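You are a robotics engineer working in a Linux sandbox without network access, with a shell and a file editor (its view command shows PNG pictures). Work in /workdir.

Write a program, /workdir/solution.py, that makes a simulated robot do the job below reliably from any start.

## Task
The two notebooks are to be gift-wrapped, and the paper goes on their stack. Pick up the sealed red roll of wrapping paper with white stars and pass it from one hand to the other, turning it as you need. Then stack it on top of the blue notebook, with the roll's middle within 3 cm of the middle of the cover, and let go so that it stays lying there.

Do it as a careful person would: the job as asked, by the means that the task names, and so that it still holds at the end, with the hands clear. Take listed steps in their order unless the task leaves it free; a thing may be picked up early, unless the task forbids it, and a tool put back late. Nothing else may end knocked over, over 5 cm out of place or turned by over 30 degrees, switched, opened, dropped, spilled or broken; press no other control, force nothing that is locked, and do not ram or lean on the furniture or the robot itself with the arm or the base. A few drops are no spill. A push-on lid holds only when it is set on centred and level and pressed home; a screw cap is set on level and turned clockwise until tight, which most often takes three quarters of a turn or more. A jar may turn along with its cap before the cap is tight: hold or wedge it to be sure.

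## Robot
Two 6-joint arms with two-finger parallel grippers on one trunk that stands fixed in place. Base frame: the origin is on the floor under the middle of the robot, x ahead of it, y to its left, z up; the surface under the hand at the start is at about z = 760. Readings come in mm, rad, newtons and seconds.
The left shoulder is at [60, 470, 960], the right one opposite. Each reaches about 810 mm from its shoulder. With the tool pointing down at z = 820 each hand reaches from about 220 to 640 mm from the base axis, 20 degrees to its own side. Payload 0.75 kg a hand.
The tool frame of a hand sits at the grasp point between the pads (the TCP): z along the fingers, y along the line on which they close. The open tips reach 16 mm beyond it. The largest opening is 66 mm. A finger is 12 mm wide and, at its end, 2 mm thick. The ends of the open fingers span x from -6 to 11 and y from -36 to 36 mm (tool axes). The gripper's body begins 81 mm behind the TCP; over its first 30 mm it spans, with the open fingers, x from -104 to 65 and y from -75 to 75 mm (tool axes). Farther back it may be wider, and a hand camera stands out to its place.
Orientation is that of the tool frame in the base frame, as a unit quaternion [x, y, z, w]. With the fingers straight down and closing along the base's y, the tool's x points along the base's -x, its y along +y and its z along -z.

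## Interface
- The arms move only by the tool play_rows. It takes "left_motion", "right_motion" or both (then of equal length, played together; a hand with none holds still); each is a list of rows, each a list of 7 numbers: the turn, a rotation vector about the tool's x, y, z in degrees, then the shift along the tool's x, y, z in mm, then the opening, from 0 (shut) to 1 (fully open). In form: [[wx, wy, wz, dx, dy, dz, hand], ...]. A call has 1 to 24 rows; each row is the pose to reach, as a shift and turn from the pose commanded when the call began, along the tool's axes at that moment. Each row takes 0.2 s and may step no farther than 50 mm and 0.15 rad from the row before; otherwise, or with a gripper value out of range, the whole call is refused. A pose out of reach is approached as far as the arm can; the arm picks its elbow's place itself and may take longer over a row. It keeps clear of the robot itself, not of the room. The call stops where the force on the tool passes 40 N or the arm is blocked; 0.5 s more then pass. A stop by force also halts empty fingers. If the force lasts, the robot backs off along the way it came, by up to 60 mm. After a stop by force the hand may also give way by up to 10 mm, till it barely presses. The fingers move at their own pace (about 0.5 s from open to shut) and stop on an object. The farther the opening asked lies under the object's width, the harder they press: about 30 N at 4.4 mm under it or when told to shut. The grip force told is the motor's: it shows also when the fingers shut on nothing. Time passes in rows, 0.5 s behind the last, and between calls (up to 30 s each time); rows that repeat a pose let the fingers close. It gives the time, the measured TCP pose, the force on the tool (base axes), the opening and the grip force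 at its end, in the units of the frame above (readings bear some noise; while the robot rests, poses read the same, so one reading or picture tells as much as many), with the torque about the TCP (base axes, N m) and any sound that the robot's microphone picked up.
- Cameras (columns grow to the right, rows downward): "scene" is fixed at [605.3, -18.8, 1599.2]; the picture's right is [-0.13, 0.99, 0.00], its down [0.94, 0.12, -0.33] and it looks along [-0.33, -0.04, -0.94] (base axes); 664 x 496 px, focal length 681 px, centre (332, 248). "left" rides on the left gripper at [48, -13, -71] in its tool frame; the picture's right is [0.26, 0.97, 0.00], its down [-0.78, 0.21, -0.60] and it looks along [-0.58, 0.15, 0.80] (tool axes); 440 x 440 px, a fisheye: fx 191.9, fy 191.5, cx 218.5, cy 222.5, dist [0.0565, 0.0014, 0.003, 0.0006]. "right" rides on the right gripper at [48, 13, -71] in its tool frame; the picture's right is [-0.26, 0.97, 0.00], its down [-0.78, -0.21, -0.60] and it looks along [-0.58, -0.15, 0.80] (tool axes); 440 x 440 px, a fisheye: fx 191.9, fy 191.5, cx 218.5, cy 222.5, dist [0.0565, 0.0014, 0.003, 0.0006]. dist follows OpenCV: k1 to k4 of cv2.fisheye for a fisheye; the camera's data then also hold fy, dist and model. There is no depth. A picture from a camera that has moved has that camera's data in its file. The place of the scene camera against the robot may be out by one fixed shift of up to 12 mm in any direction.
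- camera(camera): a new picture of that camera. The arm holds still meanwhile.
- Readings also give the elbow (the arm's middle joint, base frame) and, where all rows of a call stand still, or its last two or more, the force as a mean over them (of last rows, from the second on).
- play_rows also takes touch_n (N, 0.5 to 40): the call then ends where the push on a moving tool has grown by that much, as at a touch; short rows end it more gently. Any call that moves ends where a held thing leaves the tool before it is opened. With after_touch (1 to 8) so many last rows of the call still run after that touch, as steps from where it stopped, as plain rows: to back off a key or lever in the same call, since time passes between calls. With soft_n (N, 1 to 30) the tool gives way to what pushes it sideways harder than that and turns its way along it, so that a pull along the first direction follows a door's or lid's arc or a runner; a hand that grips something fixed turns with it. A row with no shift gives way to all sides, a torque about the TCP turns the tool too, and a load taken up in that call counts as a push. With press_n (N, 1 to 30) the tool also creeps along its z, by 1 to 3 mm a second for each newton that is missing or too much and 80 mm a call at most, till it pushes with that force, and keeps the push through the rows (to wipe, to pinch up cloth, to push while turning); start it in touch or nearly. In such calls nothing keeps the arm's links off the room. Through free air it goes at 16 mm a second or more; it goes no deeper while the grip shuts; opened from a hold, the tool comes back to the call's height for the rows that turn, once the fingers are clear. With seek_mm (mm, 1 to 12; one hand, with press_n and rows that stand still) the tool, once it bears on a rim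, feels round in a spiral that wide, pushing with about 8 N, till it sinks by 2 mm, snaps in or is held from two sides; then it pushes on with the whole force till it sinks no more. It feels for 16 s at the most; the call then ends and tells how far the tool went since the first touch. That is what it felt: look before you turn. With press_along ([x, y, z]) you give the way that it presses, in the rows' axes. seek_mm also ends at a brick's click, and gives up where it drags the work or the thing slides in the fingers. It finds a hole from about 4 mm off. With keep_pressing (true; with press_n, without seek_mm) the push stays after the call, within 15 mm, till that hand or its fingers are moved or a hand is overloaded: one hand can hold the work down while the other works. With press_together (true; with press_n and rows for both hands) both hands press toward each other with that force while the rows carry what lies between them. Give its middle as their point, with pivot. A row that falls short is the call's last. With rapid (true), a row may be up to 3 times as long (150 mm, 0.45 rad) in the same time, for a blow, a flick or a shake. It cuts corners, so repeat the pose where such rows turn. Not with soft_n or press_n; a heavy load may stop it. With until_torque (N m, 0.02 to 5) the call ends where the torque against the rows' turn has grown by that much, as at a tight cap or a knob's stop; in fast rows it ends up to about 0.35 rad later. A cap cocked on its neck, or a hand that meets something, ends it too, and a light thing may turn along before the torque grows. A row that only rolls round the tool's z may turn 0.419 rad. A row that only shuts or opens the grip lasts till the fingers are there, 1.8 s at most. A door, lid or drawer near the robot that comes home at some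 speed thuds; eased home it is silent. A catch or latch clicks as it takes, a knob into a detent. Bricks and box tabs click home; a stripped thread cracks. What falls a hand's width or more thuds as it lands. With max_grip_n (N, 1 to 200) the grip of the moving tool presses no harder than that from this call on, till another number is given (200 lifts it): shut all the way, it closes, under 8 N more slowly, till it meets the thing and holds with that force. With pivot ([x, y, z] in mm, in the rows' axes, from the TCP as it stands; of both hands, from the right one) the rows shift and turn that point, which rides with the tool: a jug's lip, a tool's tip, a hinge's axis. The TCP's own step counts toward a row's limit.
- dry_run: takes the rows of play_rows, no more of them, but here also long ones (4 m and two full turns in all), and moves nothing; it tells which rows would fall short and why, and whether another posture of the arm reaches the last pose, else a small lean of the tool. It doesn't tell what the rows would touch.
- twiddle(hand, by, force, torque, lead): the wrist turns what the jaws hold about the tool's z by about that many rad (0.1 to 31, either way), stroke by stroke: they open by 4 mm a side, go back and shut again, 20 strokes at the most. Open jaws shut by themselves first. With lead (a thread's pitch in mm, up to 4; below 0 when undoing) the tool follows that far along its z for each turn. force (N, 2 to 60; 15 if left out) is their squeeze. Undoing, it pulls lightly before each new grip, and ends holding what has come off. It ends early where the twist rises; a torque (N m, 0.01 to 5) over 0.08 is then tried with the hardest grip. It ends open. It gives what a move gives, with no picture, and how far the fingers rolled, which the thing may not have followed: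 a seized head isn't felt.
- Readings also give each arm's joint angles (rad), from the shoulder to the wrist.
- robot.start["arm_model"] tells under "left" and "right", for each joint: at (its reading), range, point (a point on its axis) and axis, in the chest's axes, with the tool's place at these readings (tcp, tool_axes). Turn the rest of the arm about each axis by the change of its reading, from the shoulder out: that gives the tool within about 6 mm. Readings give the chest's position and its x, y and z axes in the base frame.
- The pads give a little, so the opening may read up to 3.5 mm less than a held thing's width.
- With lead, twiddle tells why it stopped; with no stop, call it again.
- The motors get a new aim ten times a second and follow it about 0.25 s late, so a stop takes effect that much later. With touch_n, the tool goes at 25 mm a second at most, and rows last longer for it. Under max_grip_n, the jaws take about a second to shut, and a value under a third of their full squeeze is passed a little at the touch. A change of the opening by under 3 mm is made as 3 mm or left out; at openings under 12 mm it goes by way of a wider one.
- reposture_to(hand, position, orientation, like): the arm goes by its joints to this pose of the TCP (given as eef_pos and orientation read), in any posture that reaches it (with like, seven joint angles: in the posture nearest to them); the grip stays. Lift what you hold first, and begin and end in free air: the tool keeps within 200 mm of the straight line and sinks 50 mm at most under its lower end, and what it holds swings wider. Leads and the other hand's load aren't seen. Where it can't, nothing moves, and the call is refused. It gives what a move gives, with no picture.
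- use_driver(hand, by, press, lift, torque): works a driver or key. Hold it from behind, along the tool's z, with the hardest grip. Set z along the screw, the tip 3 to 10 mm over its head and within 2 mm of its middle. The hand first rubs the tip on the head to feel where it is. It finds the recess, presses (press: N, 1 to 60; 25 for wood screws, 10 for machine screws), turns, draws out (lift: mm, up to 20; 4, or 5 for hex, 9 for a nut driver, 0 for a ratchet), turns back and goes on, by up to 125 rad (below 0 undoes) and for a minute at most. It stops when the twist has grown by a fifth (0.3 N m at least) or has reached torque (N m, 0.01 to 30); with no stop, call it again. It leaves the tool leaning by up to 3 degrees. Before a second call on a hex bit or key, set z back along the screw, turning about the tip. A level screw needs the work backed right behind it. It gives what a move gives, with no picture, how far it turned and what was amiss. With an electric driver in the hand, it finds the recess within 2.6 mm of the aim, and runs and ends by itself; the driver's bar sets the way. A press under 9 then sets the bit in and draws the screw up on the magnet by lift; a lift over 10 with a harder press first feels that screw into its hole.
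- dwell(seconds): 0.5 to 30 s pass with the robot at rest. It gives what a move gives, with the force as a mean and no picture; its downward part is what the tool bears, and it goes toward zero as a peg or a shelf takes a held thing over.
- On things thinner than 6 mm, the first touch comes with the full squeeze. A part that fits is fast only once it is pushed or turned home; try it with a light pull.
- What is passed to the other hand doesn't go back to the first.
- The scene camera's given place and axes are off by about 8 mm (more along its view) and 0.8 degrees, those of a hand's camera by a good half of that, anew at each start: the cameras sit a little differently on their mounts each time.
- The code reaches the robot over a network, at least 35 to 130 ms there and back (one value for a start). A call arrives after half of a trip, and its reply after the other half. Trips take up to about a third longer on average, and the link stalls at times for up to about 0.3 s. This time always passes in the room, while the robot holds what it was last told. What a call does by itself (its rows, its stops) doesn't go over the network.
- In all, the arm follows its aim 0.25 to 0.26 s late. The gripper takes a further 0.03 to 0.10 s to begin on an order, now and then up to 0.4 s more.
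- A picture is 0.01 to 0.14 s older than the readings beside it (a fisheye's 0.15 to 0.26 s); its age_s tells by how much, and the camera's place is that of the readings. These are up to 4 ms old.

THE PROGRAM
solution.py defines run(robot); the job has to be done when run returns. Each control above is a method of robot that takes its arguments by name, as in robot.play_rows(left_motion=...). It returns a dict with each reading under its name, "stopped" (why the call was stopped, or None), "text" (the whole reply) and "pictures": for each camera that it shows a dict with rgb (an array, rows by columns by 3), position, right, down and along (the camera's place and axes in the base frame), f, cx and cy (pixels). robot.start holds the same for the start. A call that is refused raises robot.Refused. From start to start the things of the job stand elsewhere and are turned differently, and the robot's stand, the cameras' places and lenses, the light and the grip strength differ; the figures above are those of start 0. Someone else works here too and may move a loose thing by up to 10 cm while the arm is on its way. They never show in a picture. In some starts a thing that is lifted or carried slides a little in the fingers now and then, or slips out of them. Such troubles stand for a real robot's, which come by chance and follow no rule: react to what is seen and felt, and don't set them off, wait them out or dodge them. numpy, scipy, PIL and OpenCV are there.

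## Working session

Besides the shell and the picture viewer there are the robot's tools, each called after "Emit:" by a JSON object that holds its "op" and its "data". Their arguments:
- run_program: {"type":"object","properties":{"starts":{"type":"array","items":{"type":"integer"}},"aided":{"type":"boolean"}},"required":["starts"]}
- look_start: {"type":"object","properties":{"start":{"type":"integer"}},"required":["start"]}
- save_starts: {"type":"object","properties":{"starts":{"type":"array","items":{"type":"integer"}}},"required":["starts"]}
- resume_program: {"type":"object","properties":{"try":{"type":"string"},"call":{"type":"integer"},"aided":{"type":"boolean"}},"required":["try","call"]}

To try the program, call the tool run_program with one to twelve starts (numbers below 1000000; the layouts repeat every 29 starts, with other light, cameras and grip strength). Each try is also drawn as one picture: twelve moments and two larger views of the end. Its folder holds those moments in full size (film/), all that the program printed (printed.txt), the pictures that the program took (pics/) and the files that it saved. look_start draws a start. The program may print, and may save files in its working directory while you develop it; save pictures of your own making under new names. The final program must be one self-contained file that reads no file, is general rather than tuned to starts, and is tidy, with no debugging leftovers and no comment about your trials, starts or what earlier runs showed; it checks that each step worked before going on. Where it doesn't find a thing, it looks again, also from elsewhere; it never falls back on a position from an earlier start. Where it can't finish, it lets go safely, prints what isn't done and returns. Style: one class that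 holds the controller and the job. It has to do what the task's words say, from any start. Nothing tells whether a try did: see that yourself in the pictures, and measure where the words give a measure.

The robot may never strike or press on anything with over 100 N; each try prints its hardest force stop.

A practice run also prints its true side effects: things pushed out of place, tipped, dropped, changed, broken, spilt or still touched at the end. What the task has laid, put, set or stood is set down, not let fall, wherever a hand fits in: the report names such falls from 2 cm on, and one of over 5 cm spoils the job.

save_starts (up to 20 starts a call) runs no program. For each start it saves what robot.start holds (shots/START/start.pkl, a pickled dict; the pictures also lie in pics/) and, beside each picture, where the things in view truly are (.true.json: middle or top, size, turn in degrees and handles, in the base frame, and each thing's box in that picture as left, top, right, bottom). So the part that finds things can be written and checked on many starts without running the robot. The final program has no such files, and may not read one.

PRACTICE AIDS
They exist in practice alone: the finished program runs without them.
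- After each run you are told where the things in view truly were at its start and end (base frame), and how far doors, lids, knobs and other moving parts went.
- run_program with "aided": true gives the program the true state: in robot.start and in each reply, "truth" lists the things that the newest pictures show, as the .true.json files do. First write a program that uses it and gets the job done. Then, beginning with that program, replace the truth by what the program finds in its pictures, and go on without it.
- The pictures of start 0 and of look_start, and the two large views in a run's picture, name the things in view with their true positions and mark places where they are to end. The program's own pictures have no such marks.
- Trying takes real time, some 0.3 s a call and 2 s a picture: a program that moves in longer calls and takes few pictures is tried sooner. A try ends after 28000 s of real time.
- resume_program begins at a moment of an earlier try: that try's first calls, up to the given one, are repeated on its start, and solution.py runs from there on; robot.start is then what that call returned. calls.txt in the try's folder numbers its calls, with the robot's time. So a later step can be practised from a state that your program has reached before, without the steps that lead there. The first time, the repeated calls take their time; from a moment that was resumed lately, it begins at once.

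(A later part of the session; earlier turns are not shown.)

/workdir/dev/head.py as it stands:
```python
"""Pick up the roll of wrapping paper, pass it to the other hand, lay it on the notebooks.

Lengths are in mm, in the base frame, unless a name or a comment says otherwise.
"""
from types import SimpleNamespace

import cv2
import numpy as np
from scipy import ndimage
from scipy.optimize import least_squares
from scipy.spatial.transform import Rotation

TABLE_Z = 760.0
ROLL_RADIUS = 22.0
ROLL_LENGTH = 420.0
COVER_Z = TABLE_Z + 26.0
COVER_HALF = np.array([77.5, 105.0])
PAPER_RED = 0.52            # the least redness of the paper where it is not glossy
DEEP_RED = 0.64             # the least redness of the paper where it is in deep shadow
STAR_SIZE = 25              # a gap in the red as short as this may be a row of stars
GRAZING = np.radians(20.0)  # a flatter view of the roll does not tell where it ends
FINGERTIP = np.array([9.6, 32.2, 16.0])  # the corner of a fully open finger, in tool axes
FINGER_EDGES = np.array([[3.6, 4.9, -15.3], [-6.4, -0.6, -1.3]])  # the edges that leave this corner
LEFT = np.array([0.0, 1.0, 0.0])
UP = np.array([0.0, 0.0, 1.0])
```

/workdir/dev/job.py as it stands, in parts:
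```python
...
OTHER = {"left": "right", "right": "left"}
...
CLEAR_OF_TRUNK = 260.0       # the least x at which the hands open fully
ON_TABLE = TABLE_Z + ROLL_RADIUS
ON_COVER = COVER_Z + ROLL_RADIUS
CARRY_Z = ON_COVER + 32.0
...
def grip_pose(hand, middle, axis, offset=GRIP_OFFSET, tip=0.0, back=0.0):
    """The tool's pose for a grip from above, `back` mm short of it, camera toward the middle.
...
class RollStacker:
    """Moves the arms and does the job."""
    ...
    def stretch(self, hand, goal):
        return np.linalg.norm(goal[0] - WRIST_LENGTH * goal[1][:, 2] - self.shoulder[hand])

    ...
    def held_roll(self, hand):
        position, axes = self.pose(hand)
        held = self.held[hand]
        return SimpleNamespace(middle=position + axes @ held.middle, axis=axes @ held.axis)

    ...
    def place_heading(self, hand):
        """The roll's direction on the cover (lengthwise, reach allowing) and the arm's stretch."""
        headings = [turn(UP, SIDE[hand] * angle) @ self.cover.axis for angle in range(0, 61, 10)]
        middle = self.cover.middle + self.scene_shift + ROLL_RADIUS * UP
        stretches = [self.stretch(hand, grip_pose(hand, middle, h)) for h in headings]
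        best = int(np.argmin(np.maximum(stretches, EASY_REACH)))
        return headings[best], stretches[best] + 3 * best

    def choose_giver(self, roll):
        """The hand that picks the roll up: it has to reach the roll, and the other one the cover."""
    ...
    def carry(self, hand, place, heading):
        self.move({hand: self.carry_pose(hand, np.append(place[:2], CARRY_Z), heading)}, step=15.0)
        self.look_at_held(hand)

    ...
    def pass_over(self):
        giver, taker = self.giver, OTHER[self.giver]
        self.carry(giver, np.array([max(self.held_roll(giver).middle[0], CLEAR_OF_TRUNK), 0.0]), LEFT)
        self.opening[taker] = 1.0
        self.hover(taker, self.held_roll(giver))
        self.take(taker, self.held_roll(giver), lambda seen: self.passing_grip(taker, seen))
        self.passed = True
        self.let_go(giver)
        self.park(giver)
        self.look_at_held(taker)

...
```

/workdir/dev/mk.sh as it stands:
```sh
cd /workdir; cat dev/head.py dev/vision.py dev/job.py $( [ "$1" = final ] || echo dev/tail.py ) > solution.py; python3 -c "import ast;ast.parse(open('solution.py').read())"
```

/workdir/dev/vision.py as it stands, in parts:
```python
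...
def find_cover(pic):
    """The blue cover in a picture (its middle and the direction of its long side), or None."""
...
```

```bash
cd /workdir && sed -n 8,60p runs/021_start2020/dev.txt | cut -c1-250
```

```text
65.7         miss left [-0.3 -0.5  1.1] 0.5
65.7         miss right [0.1 0.2 1.1] 0.2
67.8       play left 5 [-50.8  91.  -34.4] [] -> [310.2 367.5 966.4] F [12.2 -3.1 -1.5] w 65.8 0.1  
67.8       play right 5 [-50.8 -91.6 -33.3] [] -> [ 310.6 -366.9  965.7] F [12.2  2.  -1.4] w 66.1 0.0  
67.8         miss left [ 0.2 -0.5  3.4] 0.5
67.8         miss right [0.6 1.1 2.7] 0.9
67.8 survey roll [605.2  -6.3 782.2] [ 1.1 -0. ] 1 cover [382.6 -13.  786. ] T[593 -11 782] y-88 t120 [[373.0, -20.0, 779.0], [373.0, -20.0, 766.0]]
71.7       play left 14 [ 203.9 -258.3  209.2] [] -> [566.7  96.5 869.8] F [-18.7  12.8   0. ] w 57.7 0.0  
71.7         miss left [ -4.   -0.  -12.5] 1.2
72.8       play left 3 [ 11.9 -17.5 -27.7] [] -> [571.   96.7 877.8] F [-0.2  0.1 -7. ] w 57.7 0.2  
72.8         miss left [ 0.3  0.2 -4.5] 0.6
72.8 grip left {'offset': np.float64(57.0), 'tip': -18}
74.5       play left 4 [10.1 16.4 64.3] [] -> [577.1  61.  846.7] F [-17.1  13.1   2.9] w 57.7 0.0  
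74.5         miss left [ 0.9 -0.1  3.9] 0.6
75.7       play left 3 [-5.4  5.8  5.3] [] -> [576.5  61.1 843.1] F [ 3.8 -1.5  6.1] w 57.7 0.1  
75.7         miss left [0.3 0.  0.3] 0.4
75.7 grip left {'offset': np.float64(57.0), 'tip': -18}
77.9       play left 7 [ 1.1  0.2 27.5] [] -> [582.2  49.8 815.2] F [-18.6  14.7   3.4] w 57.7 0.1  
77.9         miss left [-0.7  0.4 -0.9] 0.2
79.9       play left 6 [ 0.4  1.  25.8] [] -> [589.2  37.2 793.8] F [-19.9  14.1   5.2] w 57.7 0.2  
79.9         miss left [-0.4 -0.5  0.1] 0.5
81.9       play left 5 [0. 0. 0.] [] -> [589.8  35.1 793.8] F [-7.5  5.6  4. ] w 37.5 31.9  
81.9   held left off -54.4 foot [-2.5  0.5  5.5] lean 24.5 w 37.5 31.9 d37.6 roll [593.9 -19.4 791. ] [ 2.9 -3.3] T[594 -13 782] y-88 t120
84.1       play left 6 [ 34.1 -24.9 -58.7] [] -> [588.7  36.5 831.8] F [14.3 -9.4 -8.4] w 37.5 32.1  
84.1         miss left [ -1.1   1.4 -11. ] 0.6
85.2       play left 3 [ 6.  -4.2 -8.3] [] -> [589.1  36.  840.9] F [ 1.2  0.4 -9.3] w 37.5 32.6  
85.2         miss left [-0.7  0.9 -1.9] 0.5
85.2   held left off -54.4 foot [-2.5  0.6  5.5] lean 24.4 w 37.5 32.6 d37.6 roll [593.  -18.5 837.8] [ 2.8 -2.9] T[593 -12 828] y-88 t120
87.0       play left 8 [-29.2   2.    7.6] [] -> [599.4  42.3 900.9] F [-1.5  2.   5.7] w 37.5 32.1 stopped in row 6 (left hand): the force on the tool passed its limit at 40 N (the readings ['left hand out of reach, approached as far as the arm can:
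87.0         miss left [  5.7 -12.3  58. ] 13.9
87.0 FREE
92.0       play left 22 [-55.1  26.   90.4] [] -> [599.4  41.  794.6] F [-1.7  0.9  7.2] w 37.5 32.3  
92.0         miss left [ 0.  -1.3 -1.7] 0.3
93.2       play left 3 [-2.6  0.6  1.9] [] -> [600.4  40.4 794.5] F [-9.2  5.7  9.6] w 37.5 31.6  
93.2         miss left [ 1.  -1.9  2.9] 0.6
94.4       play left 3 [-3.8  2.8  1.3] [] -> [599.5  41.2 794.4] F [13.7 -9.   8.5] w 37.5 31.7  
94.4         miss left [ 0.1 -1.1  2.9] 0.4
95.6       play left 3 [ 0.7 -1.4 -0.2] [] -> [599.6  41.7 794.3] F [-3.6  2.8  9.9] w 37.5 32.2  
95.6         miss left [ 0.2 -0.6  2.9] 0.2
96.6       play left 2 [ 4.3 -2.  -7.3] [] -> [599.8  42.1 794.7] F [-3.6  2.2  3.9] w 37.5 31.7  
97.8       play left 3 [ 17.7 -10.2 -19.7] [] -> [599.3  42.7 800.9] F [ 5.8 -4.2 -2.4] w 37.5 32.2  
97.8         miss left [-0.3  1.   3.1] 0.8
99.5       play left 5 [0. 0. 0.] [] -> [600.1  41.7 803.8] F [-6.7  4.3 -1.9] w 66.1 0.1  
100.9       play left 4 [  5.9  -2.8 -10.1] [] -> [597.5  42.7 802.9] F [ 21.1 -14.1  -5.1] w 66.1 0.1  
100.9         miss left [ -2.6   1.  -12.9] 0.9
102.9       play left 7 [  2.6  -3.8 -37.4] [] -> [590.9  57.6 835. ] F [ 29.1 -19.1  -5. ] w 66.1 0.1  
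102.9         miss left [-2.5  1.1 -6. ] 1.2
104.5       play left 5 [  1.7  -1.8 -84. ] [] -> [576.8  97.7 910.6] F [ 21.5 -13.6  -3.9] w 66.1 0.0  
104.5         miss left [1.2 1.6 2.4] 0.6
107.9       play left 14 [-189.1  232.  -239.9] [] -> [311.7 369.6 971. ] F [12.9 -1.6 -1.9] w 66.1 0.0  
107.9       play right 14 [-2.   7.2  7.8] [] -> [ 313.3 -366.6  958.9] F [-7.8 -1.5  1.2] w 66.1 0.0  
107.9         miss left [1.7 1.6 8. ] 2.1
107.9         miss right [ 3.3  1.4 -4.1] 0.8
```

View /workdir/runs/021_start2020/film.png

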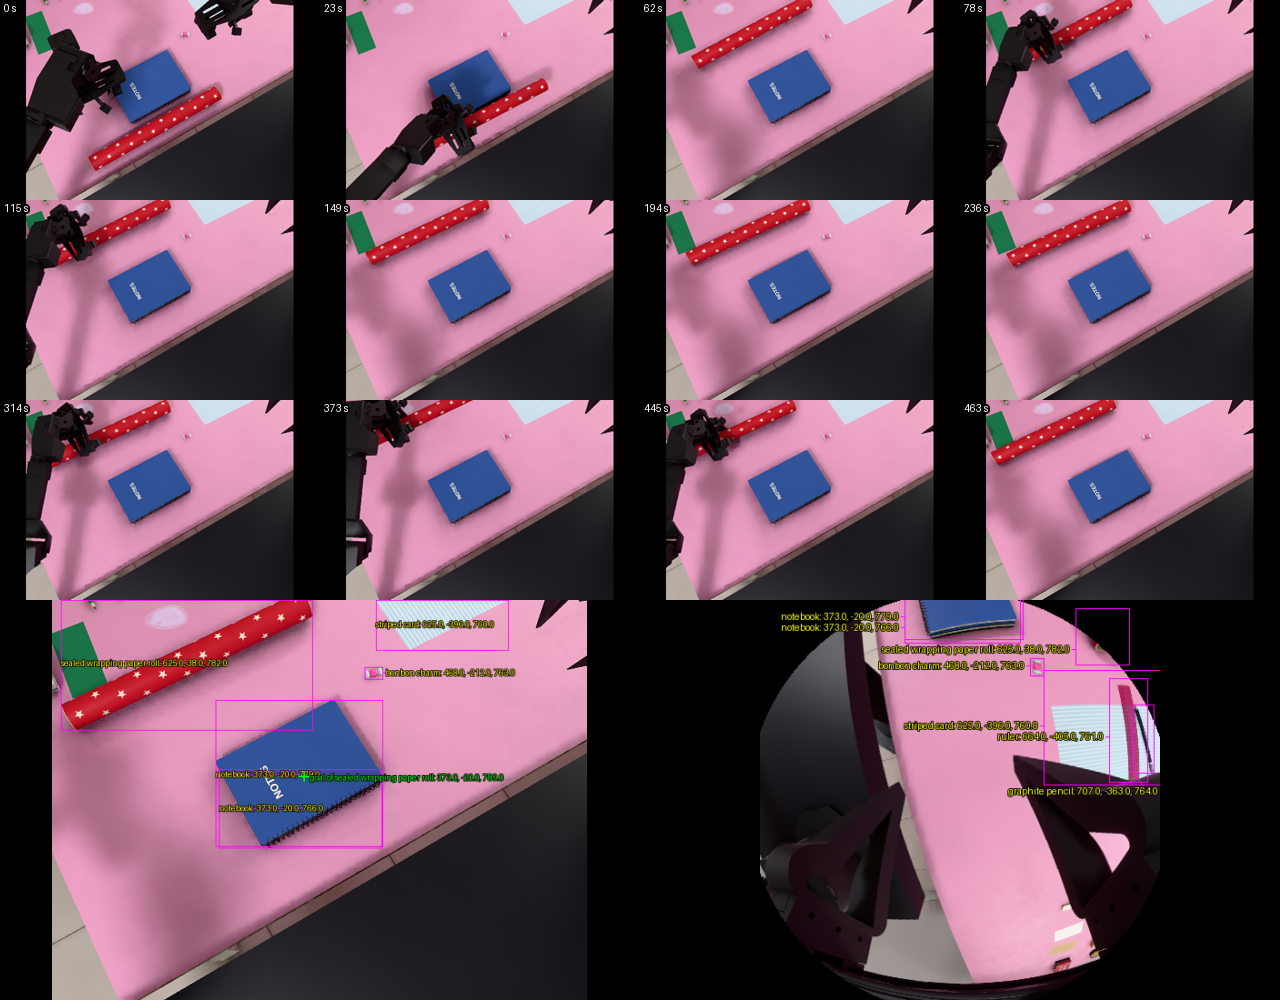

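```bash
cd /workdir && python3 - <<'EOF'
def sub(path, pairs):
    s=open(path).read()
    for a,b in pairs:
        assert s.count(a)==1,(a,s.count(a))
        s=s.replace(a,b)
    open(path,'w').write(s)
sub('dev/job.py',[
("""        self.carry(giver, np.array([max(self.held_roll(giver).middle[0], CLEAR_OF_TRUNK), 0.0]), LEFT)
""","""        meeting_x = np.clip(self.held_roll(giver).middle[0], CLEAR_OF_TRUNK, SHARED_REACH)
        self.carry(giver, np.array([meeting_x, 0.0]), LEFT)
"""),
("""ON_TABLE = TABLE_Z + ROLL_RADIUS
""","""SHARED_REACH = 400.0         # the greatest x at which both hands meet with ease
ON_TABLE = TABLE_Z + ROLL_RADIUS
"""),
])
EOF
sh dev/mk.sh && echo ok
```

```text
ok
```

Emit:
{"op": "resume_program", "data": {"try": "020_start2020", "call": 53, "aided": true}}

```text
start 2020: the program ran to its end; ended at 142 s after 75 calls; force stops 0; side effects: none; picture: runs/022_start2020/film.png
truly, at the start (base frame, mm): sealed wrapping paper roll middle [252.0, 24.0, 782.0], turned -90.0 degrees; notebook middle [373.0, -20.0, 779.0], turned 0.0 degrees; bonbon charm middle [477.0, -210.0, 763.0], turned -117.0 degrees; notebook middle [373.0, -20.0, 766.0], turned 0.0 degrees; striped card middle [625.0, -396.0, 760.0], its own corners [[475.0, -286.0, 760.0], [473.0, -500.0, 760.0], [770.0, -504.0, 760.0], [772.0, -289.0, 760.0]], 100% lying open; ruler middle [664.0, -405.0, 761.0], turned -91.0 degrees; graphite pencil middle [707.0, -363.0, 764.0], turned 106.0 degrees; punch ram middle [710.0, 270.0, 793.0], slid to -0.0 (shut 0.0, open 10.0); punch lever middle [724.0, 270.0, 809.0], turned to -0.0 degrees (shut 0.0, open 12.0)
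truly, at the end (base frame, mm): sealed wrapping paper roll middle [380.0, -20.0, 808.0], turned -89.0 degrees; notebook middle [373.0, -20.0, 779.0], turned 0.0 degrees; bonbon charm middle [468.0, -212.0, 763.0], turned -104.0 degrees; striped card middle [625.0, -396.0, 760.0], its own corners [[475.0, -286.0, 760.0], [473.0, -500.0, 760.0], [770.0, -504.0, 760.0], [772.0, -289.0, 760.0]], 100% lying open; notebook middle [373.0, -20.0, 766.0], turned 0.0 degrees; ruler middle [664.0, -405.0, 761.0], turned -91.0 degrees; graphite pencil middle [707.0, -363.0, 764.0], turned 106.0 degrees
truly, parts that move: punch ram slides from 0 (shut) to 10 (open) mm: -0 at the start, -0 to -0 on the way, -0 at the end; punch lever turns from 0 (shut) to 12 (open) degrees: -0 at the start, -0 to -0 on the way, -0 at the end
mount {'left': array([ 2.1, -2.8,  4.2]), 'right': array([-0.6,  0.1,  2.4])} 4
Done: the roll lies on the notebook, 6 mm from its middle.
```

```bash
cd /workdir && cat > dev/t12.py <<'EOF'
import glob,re,sys,pickle,numpy as np
sys.path.insert(0,'/workdir')
import importlib.util
src=open('dev/head.py').read()+open('dev/vision.py').read()+open('dev/job.py').read()
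exec(src)
L={}
for f in glob.glob('shots/*/start.pkl'):
    n=int(f.split('/')[1]); st=pickle.load(open(f,'rb'))
for f in sorted(glob.glob('runs/0[12]*/dev.txt')):
    n=int(re.search(r'start(\d+)',f)[1])%29
    for l in open(f):
        m=re.search(r'survey roll.*T\[(.*?)\].*\[\[(.*?)\]',l)
        if m: L.setdefault(n,([float(v) for v in m[1].split()],[float(v) for v in m[2].split(',')])); break
class R: start=st
for n in sorted(L):
    r,c=map(np.array,L[n]); c[2]=COVER_Z
    s=RollStacker(R); s.cover=SimpleNamespace(middle=c,axis=LEFT); s.choose_giver(SimpleNamespace(middle=r,axis=LEFT))
    t=OTHER[s.giver]; out=[];alt=[]
    for a in range(-90,91,30):
        s.cover=SimpleNamespace(middle=c+100*np.array([np.cos(np.radians(a)),np.sin(np.radians(a)),0]),axis=LEFT)
        def best(h): return s.stretch(h,grip_pose(h,s.cover.middle+22*UP,s.place_heading(h)[0]))
        out.append(int(best(t))); alt.append(int(best(s.giver)))
    print(n,r[:2],c[:2],t,out,'other',min(alt[0:3] if t=='left' else alt[4:]))
m=st['arm_model']['left']; P=np.array(m['point']); print([round(float(np.linalg.norm(P[i+1]-P[i]))) for i in range(6)])
EOF
python3 dev/t12.py
```

```text
0 [ 301. -141.] [461. -20.] right [462, 512, 561, 569, 577, 579, 574] other 483
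1 [249.  47.] [450. 114.] left [514, 545, 555, 543, 511, 465, 413] other 532
2 [328.  40.] [500. 148.] left [533, 568, 565, 557, 548, 503, 452] other 567
3 [247.   8.] [450. 136.] left [500, 532, 544, 534, 504, 458, 406] other 547
4 [ 315. -114.] [443. -20.] right [446, 496, 546, 568, 568, 569, 574] other 468
5 [235.  46.] [372.  30.] left [522, 543, 543, 521, 481, 430, 381] other 418
6 [249. -37.] [450.  71.] left [543, 571, 562, 563, 528, 480, 429] other 504
7 [306. 103.] [450.  57.] left [552, 565, 570, 570, 534, 486, 435] other 495
8 [239. -31.] [450. 112.] left [515, 546, 556, 544, 512, 465, 414] other 531
9 [220.  21.] [410.  30.] left [545, 569, 571, 551, 513, 463, 413] other 447
10 [ 279. -110.] [450.  58.] left [552, 565, 570, 570, 534, 485, 434] other 496
11 [225. -37.] [382. -70.] right [369, 419, 468, 506, 524, 521, 497] other 453
12 [253.  -9.] [421. -20.] right [427, 477, 527, 566, 571, 570, 560] other 450
13 [292. 140.] [450.  99.] left [524, 554, 563, 550, 517, 469, 418] other 522
14 [323.  12.] [450. 165.] left [482, 516, 531, 523, 495, 451, 399] other 568
15 [292.  74.] [500.  58.] left [574, 577, 579, 569, 560, 531, 480] other 536
16 [319. 103.] [500.  45.] left [572, 587, 587, 568, 566, 536, 485] other 529
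17 [ 246. -158.] [402.  30.] left [540, 563, 565, 545, 506, 456, 406] other 441
18 [248. -28.] [450.  16.] left [569, 575, 572, 562, 554, 504, 454] other 471
19 [252.  24.] [373. -20.] right [388, 436, 487, 528, 550, 551, 530] other 413
[48, 0, 306, 200, 100, 105]
```

```bash
cd /workdir && sh dev/mk.sh final && grep -n -i -E "truth|pickle|open\(|trace|fault|debug|trial" solution.py; awk 'length>104' solution.py | wc -l; wc -l solution.py; tail -32 solution.py; md5sum solution.py
```

```text
146:    first, second = np.random.default_rng(0).choice(len(directions), (2, 600), p=chances)
1
880 solution.py
            if self.holds(hand) and not self.holds(OTHER[hand]):
                self.lower_to_rest(hand)
            if self.opening[hand] == 0 or self.pose(hand)[0][2] < CARRY_Z + 45:
                self.let_go(hand)

    def run(self):
        for attempts_left in range(ATTEMPTS, -1, -1):
            try:
                self.free_hands()
                self.align_cameras()
                roll = self.survey()
                miss = np.linalg.norm((roll.middle - self.cover.middle)[:2])
                if self.laid and miss < (18.0 if attempts_left else 28.0):
                    print(f"Done: the roll lies on the notebook, {miss:.0f} mm from its middle.")
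                    return
                if not attempts_left:
                    break
                if self.passed:
                    self.pick_up(OTHER[self.giver], roll, GRIP_OFFSET / 2)
                else:
                    self.choose_giver(roll)
                    self.pick_up(self.giver, roll, GRIP_OFFSET)
                    self.pass_over()
                self.lay_on_cover(OTHER[self.giver])
            except (Setback, self.robot.Refused) as setback:
                print(f"Looking again: {setback}.")
        passing = "" if self.passed else "has not been passed to the other hand and "
        print(f"Not done: the roll {passing}has not been laid on the middle of the notebook.")


def run(robot):
    RollStacker(robot).run()
9fd61f4d463b373ed6c793bf4bfd7a4f  solution.py
```

Emit:
{"op": "run_program", "data": {"starts": [20,21,22,23,24,25,26,27,28,3001]}}

```text
start 20: the program ran to its end; ended at 78 s after 69 calls; force stops 0; side effects: none; picture: runs/023_start20/film.png
truly, at the start (base frame, mm): sealed wrapping paper roll middle [325.0, 87.0, 782.0], turned -90.0 degrees; notebook middle [450.0, 79.0, 779.0], turned 0.0 degrees; notebook middle [450.0, 79.0, 766.0], turned 0.0 degrees; bonbon charm middle [554.0, -110.0, 763.0], turned -117.0 degrees; punch ram middle [710.0, 220.0, 793.0], slid to -0.0 (shut 0.0, open 10.0); punch lever middle [724.0, 220.0, 809.0], turned to -0.0 degrees (shut 0.0, open 12.0); paper strip middle [720.0, 150.0, 760.0], its own corners [[648.0, 186.0, 760.0], [643.0, 127.0, 760.0], [792.0, 113.0, 760.0], [797.0, 173.0, 760.0]], 100% lying open; circle punch middle [731.0, 220.0, 782.0], turned -90.0 degrees
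truly, at the end (base frame, mm): sealed wrapping paper roll middle [446.0, 80.0, 808.0], turned -93.0 degrees; notebook middle [450.0, 79.0, 779.0], turned 0.0 degrees; notebook middle [450.0, 79.0, 766.0], turned 0.0 degrees; striped card middle [625.0, -446.0, 760.0], its own corners [[475.0, -336.0, 760.0], [473.0, -550.0, 760.0], [770.0, -554.0, 760.0], [772.0, -339.0, 760.0]], 100% lying open; bonbon charm middle [554.0, -110.0, 763.0], turned -117.0 degrees; ruler middle [664.0, -455.0, 761.0], turned -91.0 degrees; graphite pencil middle [707.0, -413.0, 764.0], turned 106.0 degrees
truly, parts that move: punch ram slides from 0 (shut) to 10 (open) mm: -0 at the start, -0 to -0 on the way, -0 at the end; punch lever turns from 0 (shut) to 12 (open) degrees: -0 at the start, -0 to -0 on the way, -0 at the end
Done: the roll lies on the notebook, 4 mm from its middle.

start 21: the program ran to its end; ended at 78 s after 69 calls; force stops 0; side effects: none; picture: runs/023_start21/film.png
truly, at the start (base frame, mm): sealed wrapping paper roll middle [335.0, 21.0, 782.0], turned -90.0 degrees; notebook middle [450.0, 172.0, 779.0], turned 0.0 degrees; bonbon charm middle [554.0, -18.0, 763.0], turned -117.0 degrees; notebook middle [450.0, 172.0, 766.0], turned 0.0 degrees; punch ram middle [710.0, 270.0, 793.0], slid to -0.0 (shut 0.0, open 10.0); punch lever middle [724.0, 270.0, 809.0], turned to -0.0 degrees (shut 0.0, open 12.0)
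truly, at the end (base frame, mm): sealed wrapping paper roll middle [449.0, 176.0, 808.0], turned -89.0 degrees; notebook middle [450.0, 172.0, 779.0], turned 0.0 degrees; notebook middle [450.0, 172.0, 766.0], turned 0.0 degrees; striped card middle [625.0, -395.0, 760.0], its own corners [[475.0, -286.0, 760.0], [473.0, -500.0, 760.0], [770.0, -504.0, 760.0], [772.0, -289.0, 760.0]], 100% lying open; ruler middle [664.0, -405.0, 761.0], turned -91.0 degrees; creasing pen middle [560.0, -674.0, 765.0], turned 6.0 degrees; graphite pencil middle [707.0, -363.0, 764.0], turned 106.0 degrees; punch ram middle [710.0, 270.0, 793.0], slid to -0.0 (shut 0.0, open 10.0)
truly, parts that move: punch ram slides from 0 (shut) to 10 (open) mm: -0 at the start, -0 to -0 on the way, -0 at the end; punch lever turns from 0 (shut) to 12 (open) degrees: -0 at the start, -0 to -0 on the way, -0 at the end
Done: the roll lies on the notebook, 4 mm from its middle.

start 22: the program ran to its end; ended at 78 s after 69 calls; force stops 0; side effects: none; picture: runs/023_start22/film.png
truly, at the start (base frame, mm): sealed wrapping paper roll middle [333.0, 9.0, 782.0], turned -90.0 degrees; notebook middle [450.0, 23.0, 779.0], turned 0.0 degrees; bonbon charm middle [554.0, -166.0, 763.0], turned -117.0 degrees; notebook middle [450.0, 23.0, 766.0], turned 0.0 degrees; striped card middle [625.0, -396.0, 760.0], its own corners [[475.0, -286.0, 760.0], [473.0, -500.0, 760.0], [770.0, -504.0, 760.0], [772.0, -289.0, 760.0]], 100% lying open; ruler middle [664.0, -405.0, 761.0], turned -91.0 degrees; punch ram middle [710.0, 270.0, 793.0], slid to -0.0 (shut 0.0, open 10.0); punch lever middle [724.0, 270.0, 809.0], turned to -0.0 degrees (shut 0.0, open 12.0); graphite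 pencil middle [707.0, -363.0, 764.0], turned 106.0 degrees; paper strip middle [720.0, 200.0, 760.0], its own corners [[648.0, 236.0, 760.0], [643.0, 177.0, 760.0], [792.0, 163.0, 760.0], [797.0, 223.0, 760.0]], 100% lying open; navy pencil middle [778.0, -144.0, 763.0], turned -151.0 degrees; circle punch middle [731.0, 270.0, 782.0], turned -90.0 degrees; coloured pencil middle [789.0, -147.0, 763.0], turned -151.0 degrees
truly, at the end (base frame, mm): sealed wrapping paper roll middle [446.0, 23.0, 808.0], turned -86.0 degrees; notebook middle [451.0, 24.0, 779.0], turned 0.0 degrees; striped card middle [625.0, -396.0, 760.0], its own corners [[475.0, -286.0, 760.0], [473.0, -500.0, 760.0], [770.0, -504.0, 760.0], [772.0, -289.0, 760.0]], 100% lying open; bonbon charm middle [554.0, -166.0, 763.0], turned -117.0 degrees; ruler middle [664.0, -405.0, 761.0], turned -91.0 degrees; notebook middle [450.0, 23.0, 766.0], turned 0.0 degrees; graphite pencil middle [707.0, -363.0, 764.0], turned 106.0 degrees; punch ram middle [710.0, 270.0, 793.0], slid to -0.0 (shut 0.0, open 10.0)
truly, parts that move: punch ram slides from 0 (shut) to 10 (open) mm: -0 at the start, -0 to -0 on the way, -0 at the end; punch lever turns from 0 (shut) to 12 (open) degrees: -0 at the start, -0 to -0 on the way, -0 at the end
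Done: the roll lies on the notebook, 4 mm from its middle.

start 23: the program ran to its end; ended at 80 s after 74 calls; force stops 0; side effects: none; picture: runs/023_start23/film.png
truly, at the start (base frame, mm): sealed wrapping paper roll middle [282.0, -86.0, 782.0], turned -90.0 degrees; notebook middle [396.0, -20.0, 779.0], turned 0.0 degrees; bonbon charm middle [500.0, -210.0, 763.0], turned -117.0 degrees; notebook middle [396.0, -20.0, 766.0], turned 0.0 degrees; striped card middle [625.0, -396.0, 760.0], its own corners [[475.0, -286.0, 760.0], [473.0, -500.0, 760.0], [770.0, -504.0, 760.0], [772.0, -289.0, 760.0]], 100% lying open; ruler middle [664.0, -405.0, 761.0], turned -91.0 degrees
truly, at the end (base frame, mm): sealed wrapping paper roll middle [407.0, -29.0, 808.0], turned -91.0 degrees; notebook middle [404.0, -23.0, 779.0], turned 0.0 degrees; bonbon charm middle [500.0, -210.0, 763.0], turned -117.0 degrees; striped card middle [625.0, -396.0, 760.0], its own corners [[475.0, -286.0, 760.0], [473.0, -500.0, 760.0], [770.0, -504.0, 760.0], [772.0, -289.0, 760.0]], 100% lying open; notebook middle [396.0, -20.0, 766.0], turned 0.0 degrees; ruler middle [664.0, -405.0, 761.0], turned -91.0 degrees; graphite pencil middle [707.0, -363.0, 764.0], turned 106.0 degrees
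truly, parts that move: punch ram slides from 0 (shut) to 10 (open) mm: -0 at the start, -0 to -0 on the way, -0 at the end; punch lever turns from 0 (shut) to 12 (open) degrees: -0 at the start, -0 to -0 on the way, -0 at the end
Done: the roll lies on the notebook, 7 mm from its middle.

start 24: the program ran to its end; ended at 87 s after 72 calls; force stops 0; side effects: none; picture: runs/023_start24/film.png
truly, at the start (base frame, mm): sealed wrapping paper roll middle [311.0, 135.0, 782.0], turned -90.0 degrees; notebook middle [450.0, 168.0, 779.0], turned 0.0 degrees; bonbon charm middle [554.0, -22.0, 763.0], turned -117.0 degrees; notebook middle [450.0, 168.0, 766.0], turned 0.0 degrees; punch ram middle [710.0, 270.0, 793.0], slid to -0.0 (shut 0.0, open 10.0); punch lever middle [724.0, 270.0, 809.0], turned to -0.0 degrees (shut 0.0, open 12.0); circle punch middle [731.0, 270.0, 782.0], turned -90.0 degrees
truly, at the end (base frame, mm): sealed wrapping paper roll middle [456.0, 175.0, 808.0], turned -82.0 degrees; notebook middle [450.0, 168.0, 779.0], turned 0.0 degrees; notebook middle [450.0, 168.0, 766.0], turned 0.0 degrees; striped card middle [625.0, -395.0, 760.0], its own corners [[475.0, -286.0, 760.0], [473.0, -500.0, 760.0], [770.0, -504.0, 760.0], [772.0, -289.0, 760.0]], 100% lying open; ruler middle [664.0, -405.0, 761.0], turned -91.0 degrees; graphite pencil middle [707.0, -363.0, 764.0], turned 106.0 degrees; punch ram middle [710.0, 270.0, 793.0], slid to -0.0 (shut 0.0, open 10.0)
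truly, parts that move: punch ram slides from 0 (shut) to 10 (open) mm: -0 at the start, -0 to -0 on the way, -0 at the end; punch lever turns from 0 (shut) to 12 (open) degrees: -0 at the start, -0 to -0 on the way, -0 at the end
Done: the roll lies on the notebook, 9 mm from its middle.

start 25: the program ran to its end; ended at 80 s after 66 calls; force stops 0; side effects: none; picture: runs/023_start25/film.png
truly, at the start (base frame, mm): sealed wrapping paper roll middle [266.0, 89.0, 782.0], turned -90.0 degrees; notebook middle [450.0, 98.0, 779.0], turned 0.0 degrees; notebook middle [450.0, 98.0, 766.0], turned 0.0 degrees; punch ram middle [710.0, 270.0, 793.0], slid to -0.0 (shut 0.0, open 10.0); punch lever middle [724.0, 270.0, 809.0], turned to -0.0 degrees (shut 0.0, open 12.0); bonbon charm middle [554.0, -92.0, 763.0], turned -117.0 degrees; circle punch middle [731.0, 270.0, 782.0], turned -90.0 degrees; paper strip middle [720.0, 200.0, 760.0], its own corners [[648.0, 236.0, 760.0], [643.0, 177.0, 760.0], [792.0, 164.0, 760.0], [797.0, 223.0, 760.0]], 100% lying open
truly, at the end (base frame, mm): sealed wrapping paper roll middle [455.0, 98.0, 808.0], turned -94.0 degrees; notebook middle [450.0, 98.0, 779.0], turned 0.0 degrees; notebook middle [450.0, 98.0, 766.0], turned 0.0 degrees; striped card middle [625.0, -395.0, 760.0], its own corners [[475.0, -286.0, 760.0], [473.0, -500.0, 760.0], [770.0, -504.0, 760.0], [772.0, -289.0, 760.0]], 100% lying open; ruler middle [664.0, -405.0, 761.0], turned -91.0 degrees; bonbon charm middle [554.0, -92.0, 763.0], turned -117.0 degrees; graphite pencil middle [707.0, -363.0, 764.0], turned 106.0 degrees; punch ram middle [710.0, 270.0, 793.0], slid to -0.0 (shut 0.0, open 10.0)
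truly, parts that move: punch ram slides from 0 (shut) to 10 (open) mm: -0 at the start, -0 to -0 on the way, -0 at the end; punch lever turns from 0 (shut) to 12 (open) degrees: -0 at the start, -0 to -0 on the way, -0 at the end
Done: the roll lies on the notebook, 2 mm from its middle.

start 26: the program ran to its end; ended at 69 s after 59 calls; force stops 0; side effects: none; picture: runs/023_start26/film.png
truly, at the start (base frame, mm): sealed wrapping paper roll middle [359.0, -123.0, 782.0], turned -90.0 degrees; notebook middle [500.0, 51.0, 779.0], turned 0.0 degrees; notebook middle [500.0, 51.0, 766.0], turned 0.0 degrees; bonbon charm middle [604.0, -139.0, 763.0], turned -117.0 degrees; punch ram middle [760.0, 270.0, 793.0], slid to -0.0 (shut 0.0, open 10.0); punch lever middle [774.0, 270.0, 809.0], turned to -0.0 degrees (shut 0.0, open 12.0); paper strip middle [770.0, 200.0, 760.0], its own corners [[698.0, 236.0, 760.0], [693.0, 177.0, 760.0], [842.0, 163.0, 760.0], [847.0, 223.0, 760.0]], 100% lying open; circle punch middle [781.0, 270.0, 782.0], turned -90.0 degrees; striped card middle [675.0, -396.0, 760.0], its own corners [[525.0, -286.0, 760.0], [523.0, -500.0, 760.0], [820.0, -504.0, 760.0], [822.0, -289.0, 760.0]], 100% lying open
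truly, at the end (base frame, mm): sealed wrapping paper roll middle [498.0, 48.0, 808.0], turned -91.0 degrees; notebook middle [500.0, 51.0, 779.0], turned 0.0 degrees; striped card middle [675.0, -396.0, 760.0], its own corners [[525.0, -286.0, 760.0], [523.0, -500.0, 760.0], [820.0, -504.0, 760.0], [822.0, -289.0, 760.0]], 100% lying open; bonbon charm middle [604.0, -139.0, 763.0], turned -117.0 degrees; notebook middle [500.0, 51.0, 766.0], turned 0.0 degrees; ruler middle [714.0, -405.0, 761.0], turned -91.0 degrees
truly, parts that move: punch ram slides from 0 (shut) to 10 (open) mm: -0 at the start, -0 to -0 on the way, -0 at the end; punch lever turns from 0 (shut) to 12 (open) degrees: -0 at the start, -0 to -0 on the way, -0 at the end
Done: the roll lies on the notebook, 4 mm from its middle.

start 27: the program ran to its end; ended at 76 s after 67 calls; force stops 0; side effects: none; picture: runs/023_start27/film.png
truly, at the start (base frame, mm): sealed wrapping paper roll middle [336.0, 37.0, 782.0], turned -90.0 degrees; notebook middle [450.0, 156.0, 779.0], turned 0.0 degrees; notebook middle [450.0, 156.0, 766.0], turned 0.0 degrees; bonbon charm middle [554.0, -34.0, 763.0], turned -117.0 degrees; punch ram middle [710.0, 320.0, 793.0], slid to -0.0 (shut 0.0, open 10.0); punch lever middle [724.0, 320.0, 809.0], turned to -0.0 degrees (shut 0.0, open 12.0)
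truly, at the end (base frame, mm): sealed wrapping paper roll middle [454.0, 159.0, 808.0], turned -86.0 degrees; notebook middle [450.0, 156.0, 779.0], turned 0.0 degrees; notebook middle [450.0, 156.0, 766.0], turned 0.0 degrees; striped card middle [625.0, -345.0, 760.0], its own corners [[475.0, -236.0, 760.0], [473.0, -450.0, 760.0], [770.0, -454.0, 760.0], [772.0, -239.0, 760.0]], 100% lying open; ruler middle [664.0, -355.0, 761.0], turned -91.0 degrees; paper burnisher middle [552.0, -685.0, 763.0], turned -4.0 degrees; graphite pencil middle [707.0, -313.0, 764.0], turned 106.0 degrees
truly, parts that move: punch ram slides from 0 (shut) to 10 (open) mm: -0 at the start, -0 to -0 on the way, -0 at the end; punch lever turns from 0 (shut) to 12 (open) degrees: -0 at the start, -0 to -0 on the way, -0 at the end
Done: the roll lies on the notebook, 3 mm from its middle.

start 28: the program ran to its end; ended at 73 s after 62 calls; force stops 0; side effects: none; picture: runs/023_start28/film.png
truly, at the start (base frame, mm): sealed wrapping paper roll middle [331.0, -105.0, 782.0], turned -90.0 degrees; notebook middle [450.0, 23.0, 779.0], turned 0.0 degrees; notebook middle [450.0, 23.0, 766.0], turned 0.0 degrees; bonbon charm middle [554.0, -167.0, 763.0], turned -117.0 degrees; punch ram middle [710.0, 270.0, 793.0], slid to -0.0 (shut 0.0, open 10.0); punch lever middle [724.0, 270.0, 809.0], turned to -0.0 degrees (shut 0.0, open 12.0); paper strip middle [720.0, 200.0, 760.0], its own corners [[648.0, 236.0, 760.0], [643.0, 177.0, 760.0], [792.0, 164.0, 760.0], [797.0, 223.0, 760.0]], 100% lying open; circle punch middle [731.0, 270.0, 782.0], turned -90.0 degrees
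truly, at the end (base frame, mm): sealed wrapping paper roll middle [452.0, 16.0, 808.0], turned -92.0 degrees; notebook middle [450.0, 23.0, 779.0], turned 0.0 degrees; striped card middle [625.0, -395.0, 760.0], its own corners [[475.0, -286.0, 760.0], [473.0, -500.0, 760.0], [770.0, -504.0, 760.0], [772.0, -289.0, 760.0]], 100% lying open; bonbon charm middle [554.0, -167.0, 763.0], turned -117.0 degrees; ruler middle [664.0, -405.0, 761.0], turned -91.0 degrees; notebook middle [450.0, 23.0, 766.0], turned 0.0 degrees; graphite pencil middle [707.0, -363.0, 764.0], turned 106.0 degrees
truly, parts that move: punch ram slides from 0 (shut) to 10 (open) mm: -0 at the start, -0 to -0 on the way, -0 at the end; punch lever turns from 0 (shut) to 12 (open) degrees: -0 at the start, -0 to -0 on the way, -0 at the end
Done: the roll lies on the notebook, 6 mm from its middle.

start 3001: the program ran to its end; ended at 69 s after 65 calls; force stops 0; side effects: none; picture: runs/023_start3001/film.png
truly, at the start (base frame, mm): sealed wrapping paper roll middle [323.0, 12.0, 782.0], turned -90.0 degrees; notebook middle [450.0, 165.0, 779.0], turned 0.0 degrees; notebook middle [450.0, 165.0, 766.0], turned 0.0 degrees; bonbon charm middle [554.0, -24.0, 763.0], turned -117.0 degrees; punch ram middle [710.0, 320.0, 793.0], slid to -0.0 (shut 0.0, open 10.0); punch lever middle [724.0, 320.0, 809.0], turned to -0.0 degrees (shut 0.0, open 12.0); circle punch middle [731.0, 320.0, 782.0], turned -90.0 degrees; paper strip middle [720.0, 250.0, 760.0], its own corners [[648.0, 286.0, 760.0], [643.0, 227.0, 760.0], [792.0, 214.0, 760.0], [797.0, 273.0, 760.0]], 100% lying open
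truly, at the end (base frame, mm): sealed wrapping paper roll middle [444.0, 163.0, 808.0], turned -95.0 degrees; notebook middle [450.0, 165.0, 779.0], turned 0.0 degrees; notebook middle [450.0, 165.0, 766.0], turned 0.0 degrees; striped card middle [625.0, -345.0, 760.0], its own corners [[475.0, -236.0, 760.0], [473.0, -450.0, 760.0], [770.0, -454.0, 760.0], [772.0, -239.0, 760.0]], 100% lying open; ruler middle [664.0, -355.0, 761.0], turned -91.0 degrees; punch ram middle [710.0, 320.0, 793.0], slid to -0.0 (shut 0.0, open 10.0); graphite pencil middle [707.0, -313.0, 764.0], turned 106.0 degrees
truly, parts that move: punch ram slides from 0 (shut) to 10 (open) mm: -0 at the start, -0 to -0 on the way, -0 at the end; punch lever turns from 0 (shut) to 12 (open) degrees: -0 at the start, -0 to -0 on the way, -0 at the end
Done: the roll lies on the notebook, 9 mm from its middle.
```

View /workdir/runs/023_start23/film.png

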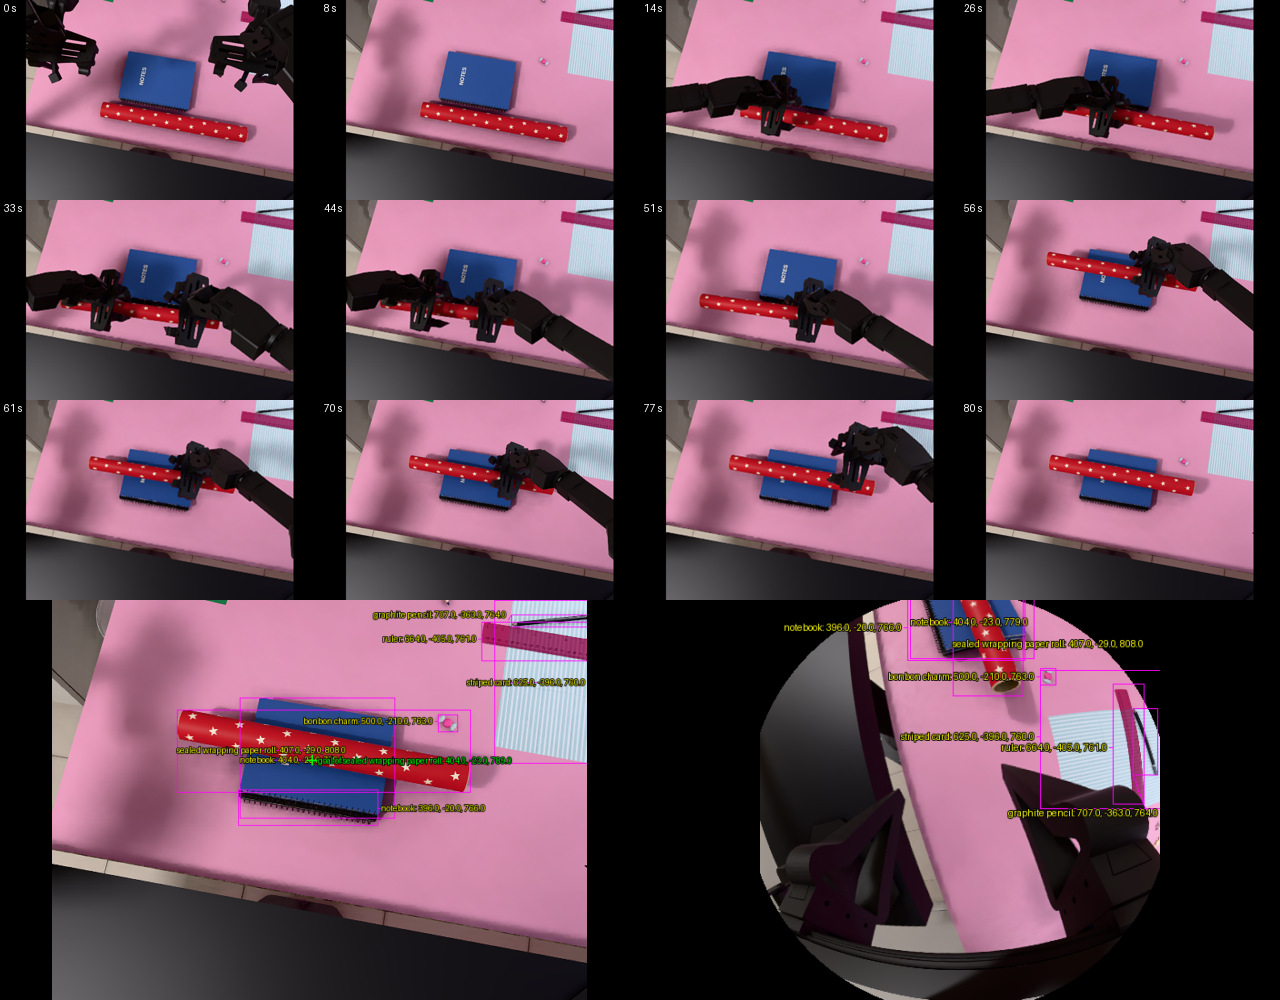

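```bash
cd /workdir && awk 'length>104{print FNR": "$0}' solution.py; ls runs/023_start23 runs/023_start23/pics runs/023_start23/film; cat runs/023_start23/calls.txt | tr '\n' ';' | cut -c1-2500
```

```text
717:         self.move({hand: grip_pose(hand, roll.middle, roll.axis, back=HOVER, **grip)}, 30.0, within=12.0)
runs/023_start23:
calls.txt
film
film.png
pics
printed.txt
solution.py

runs/023_start23/film:
00_0s.png
01_8s.png
02_14s.png
03_26s.png
04_33s.png
05_44s.png
06_51s.png
07_56s.png
08_61s.png
09_70s.png
10_77s.png
11_80s.png

runs/023_start23/pics:
000_left.json
000_left.png
000_right.json
000_right.png
000_scene.json
000_scene.png
002_left.json
002_left.png
003_right.json
003_right.png
006_left.json
006_left.png
007_right.json
007_right.png
009_scene.json
009_scene.png
011_left.json
011_left.png
015_left.json
015_left.png
018_left.json
018_left.png
020_left.json
020_left.png
023_left.json
023_left.png
025_left.json
025_left.png
027_left.json
027_left.png
029_left.json
029_left.png
033_left.json
033_left.png
035_left.json
035_left.png
038_right.json
038_right.png
040_right.json
040_right.png
042_right.json
042_right.png
045_right.json
045_right.png
047_right.json
047_right.png
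049_right.json
049_right.png
057_right.json
057_right.png
059_right.json
059_right.png
060_scene.json
060_scene.png
062_right.json
062_right.png
063_scene.json
063_scene.png
078_scene.json
078_scene.png
085_scene.json
085_scene.png
1 4.6 s play_rows;2 4.7 s camera;3 4.7 s camera;4 6.3 s play_rows;5 6.4 s camera;6 6.6 s camera;7 8.3 s play_rows;8 8.4 s camera;9 12.2 s play_rows;10 12.2 s camera;11 12.4 s dry_run;12 13.7 s play_rows;13 13.8 s camera;14 14.0 s dry_run;15 15.8 s play_rows;16 15.8 s camera;17 17.7 s play_rows;18 17.8 s camera;19 19.1 s play_rows;20 19.2 s camera;21 20.5 s play_rows;22 20.6 s camera;23 21.8 s play_rows;24 21.9 s camera;25 23.8 s play_rows;26 23.9 s camera;27 26.3 s play_rows;28 27.5 s play_rows;29 27.5 s camera;30 29.8 s play_rows;31 29.9 s camera;32 32.9 s play_rows;33 33.0 s camera;34 34.4 s play_rows;35 34.5 s camera;36 36.4 s play_rows;37 36.4 s camera;38 38.3 s play_rows;39 38.4 s camera;40 39.7 s play_rows;41 39.8 s camera;42 41.6 s play_rows;43 41.7 s camera;44 43.7 s play_rows;45 45.1 s play_rows;46 46.7 s play_rows;47 48.2 s play_rows;48 51.0 s play_rows;49 51.1 s camera;50 52.4 s play_rows;51 52.4 s camera;52 52.6 s camera;53 55.4 s play_rows;54 55.5 s camera;55 55.6 s camera;56 57.4 s play_rows;57 58.6 s play_rows;58 59.7 s play_rows;59 60.9 s play_rows;60 62.1 s play_rows;61 63.2 s play_rows;62 64.4 s play_rows;63 65.6 s play_rows;64 66.7 s play_rows;65 67.7 s play_rows;66 68.9 s play_rows;67 70.2 s play_rows;68 70.3 s camera;69 72.2 s play_rows;70 73.6 s play_rows;71 75.2 s play_rows;72 76.8 s play_rows;73 79.5 s play_rows;74 79.6 s camera;
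```

```bash
cd /workdir && cat > dev/t13.py <<'EOF'
import glob,json,numpy as np
from PIL import Image,ImageDraw
exec(open('dev/head.py').read()+open('dev/vision.py').read())
def load(f):
    p=json.load(open(f.replace('.png','.json'))); p=p.get('camera',p) if isinstance(p.get('camera'),dict) else p
    p['rgb']=np.array(Image.open(f).convert('RGB')); return p
for f in sorted(glob.glob('runs/023_start23/pics/*scene.png')):
    try:
        p=load(f); c=find_cover(p); print(f[-13:],None if c is None else c.middle.round(1))
    except Exception as e: print(f,e,list(p)); break
rows=[]
S=[20,21,22,24,25,26,27,28,3001]
W,H=250,187
im=Image.new('RGB',(W*6,H*len(S)))
for i,s in enumerate(S):
    F=sorted(glob.glob(f'runs/023_start{s}/film/*.png'))
    for j,k in enumerate((3,4,5,6,7,11)):
        t=Image.open(F[k]).convert('RGB').resize((W,H)); ImageDraw.Draw(t).text((3,3),f"{s} {F[k].split('_')[-1][:-4]}",fill='yellow'); im.paste(t,(j*W,i*H))
im.save('pics/handover.png')
EOF
python3 dev/t13.py
```

```text
000_scene.png [398.9 -23.  786. ]
009_scene.png [399.5 -23.1 786. ]
060_scene.png [407.4 -25.4 786. ]
063_scene.png [407.6 -24.7 786. ]
078_scene.png [407.7 -24.6 786. ]
085_scene.png [407.5 -25.  786. ]
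```

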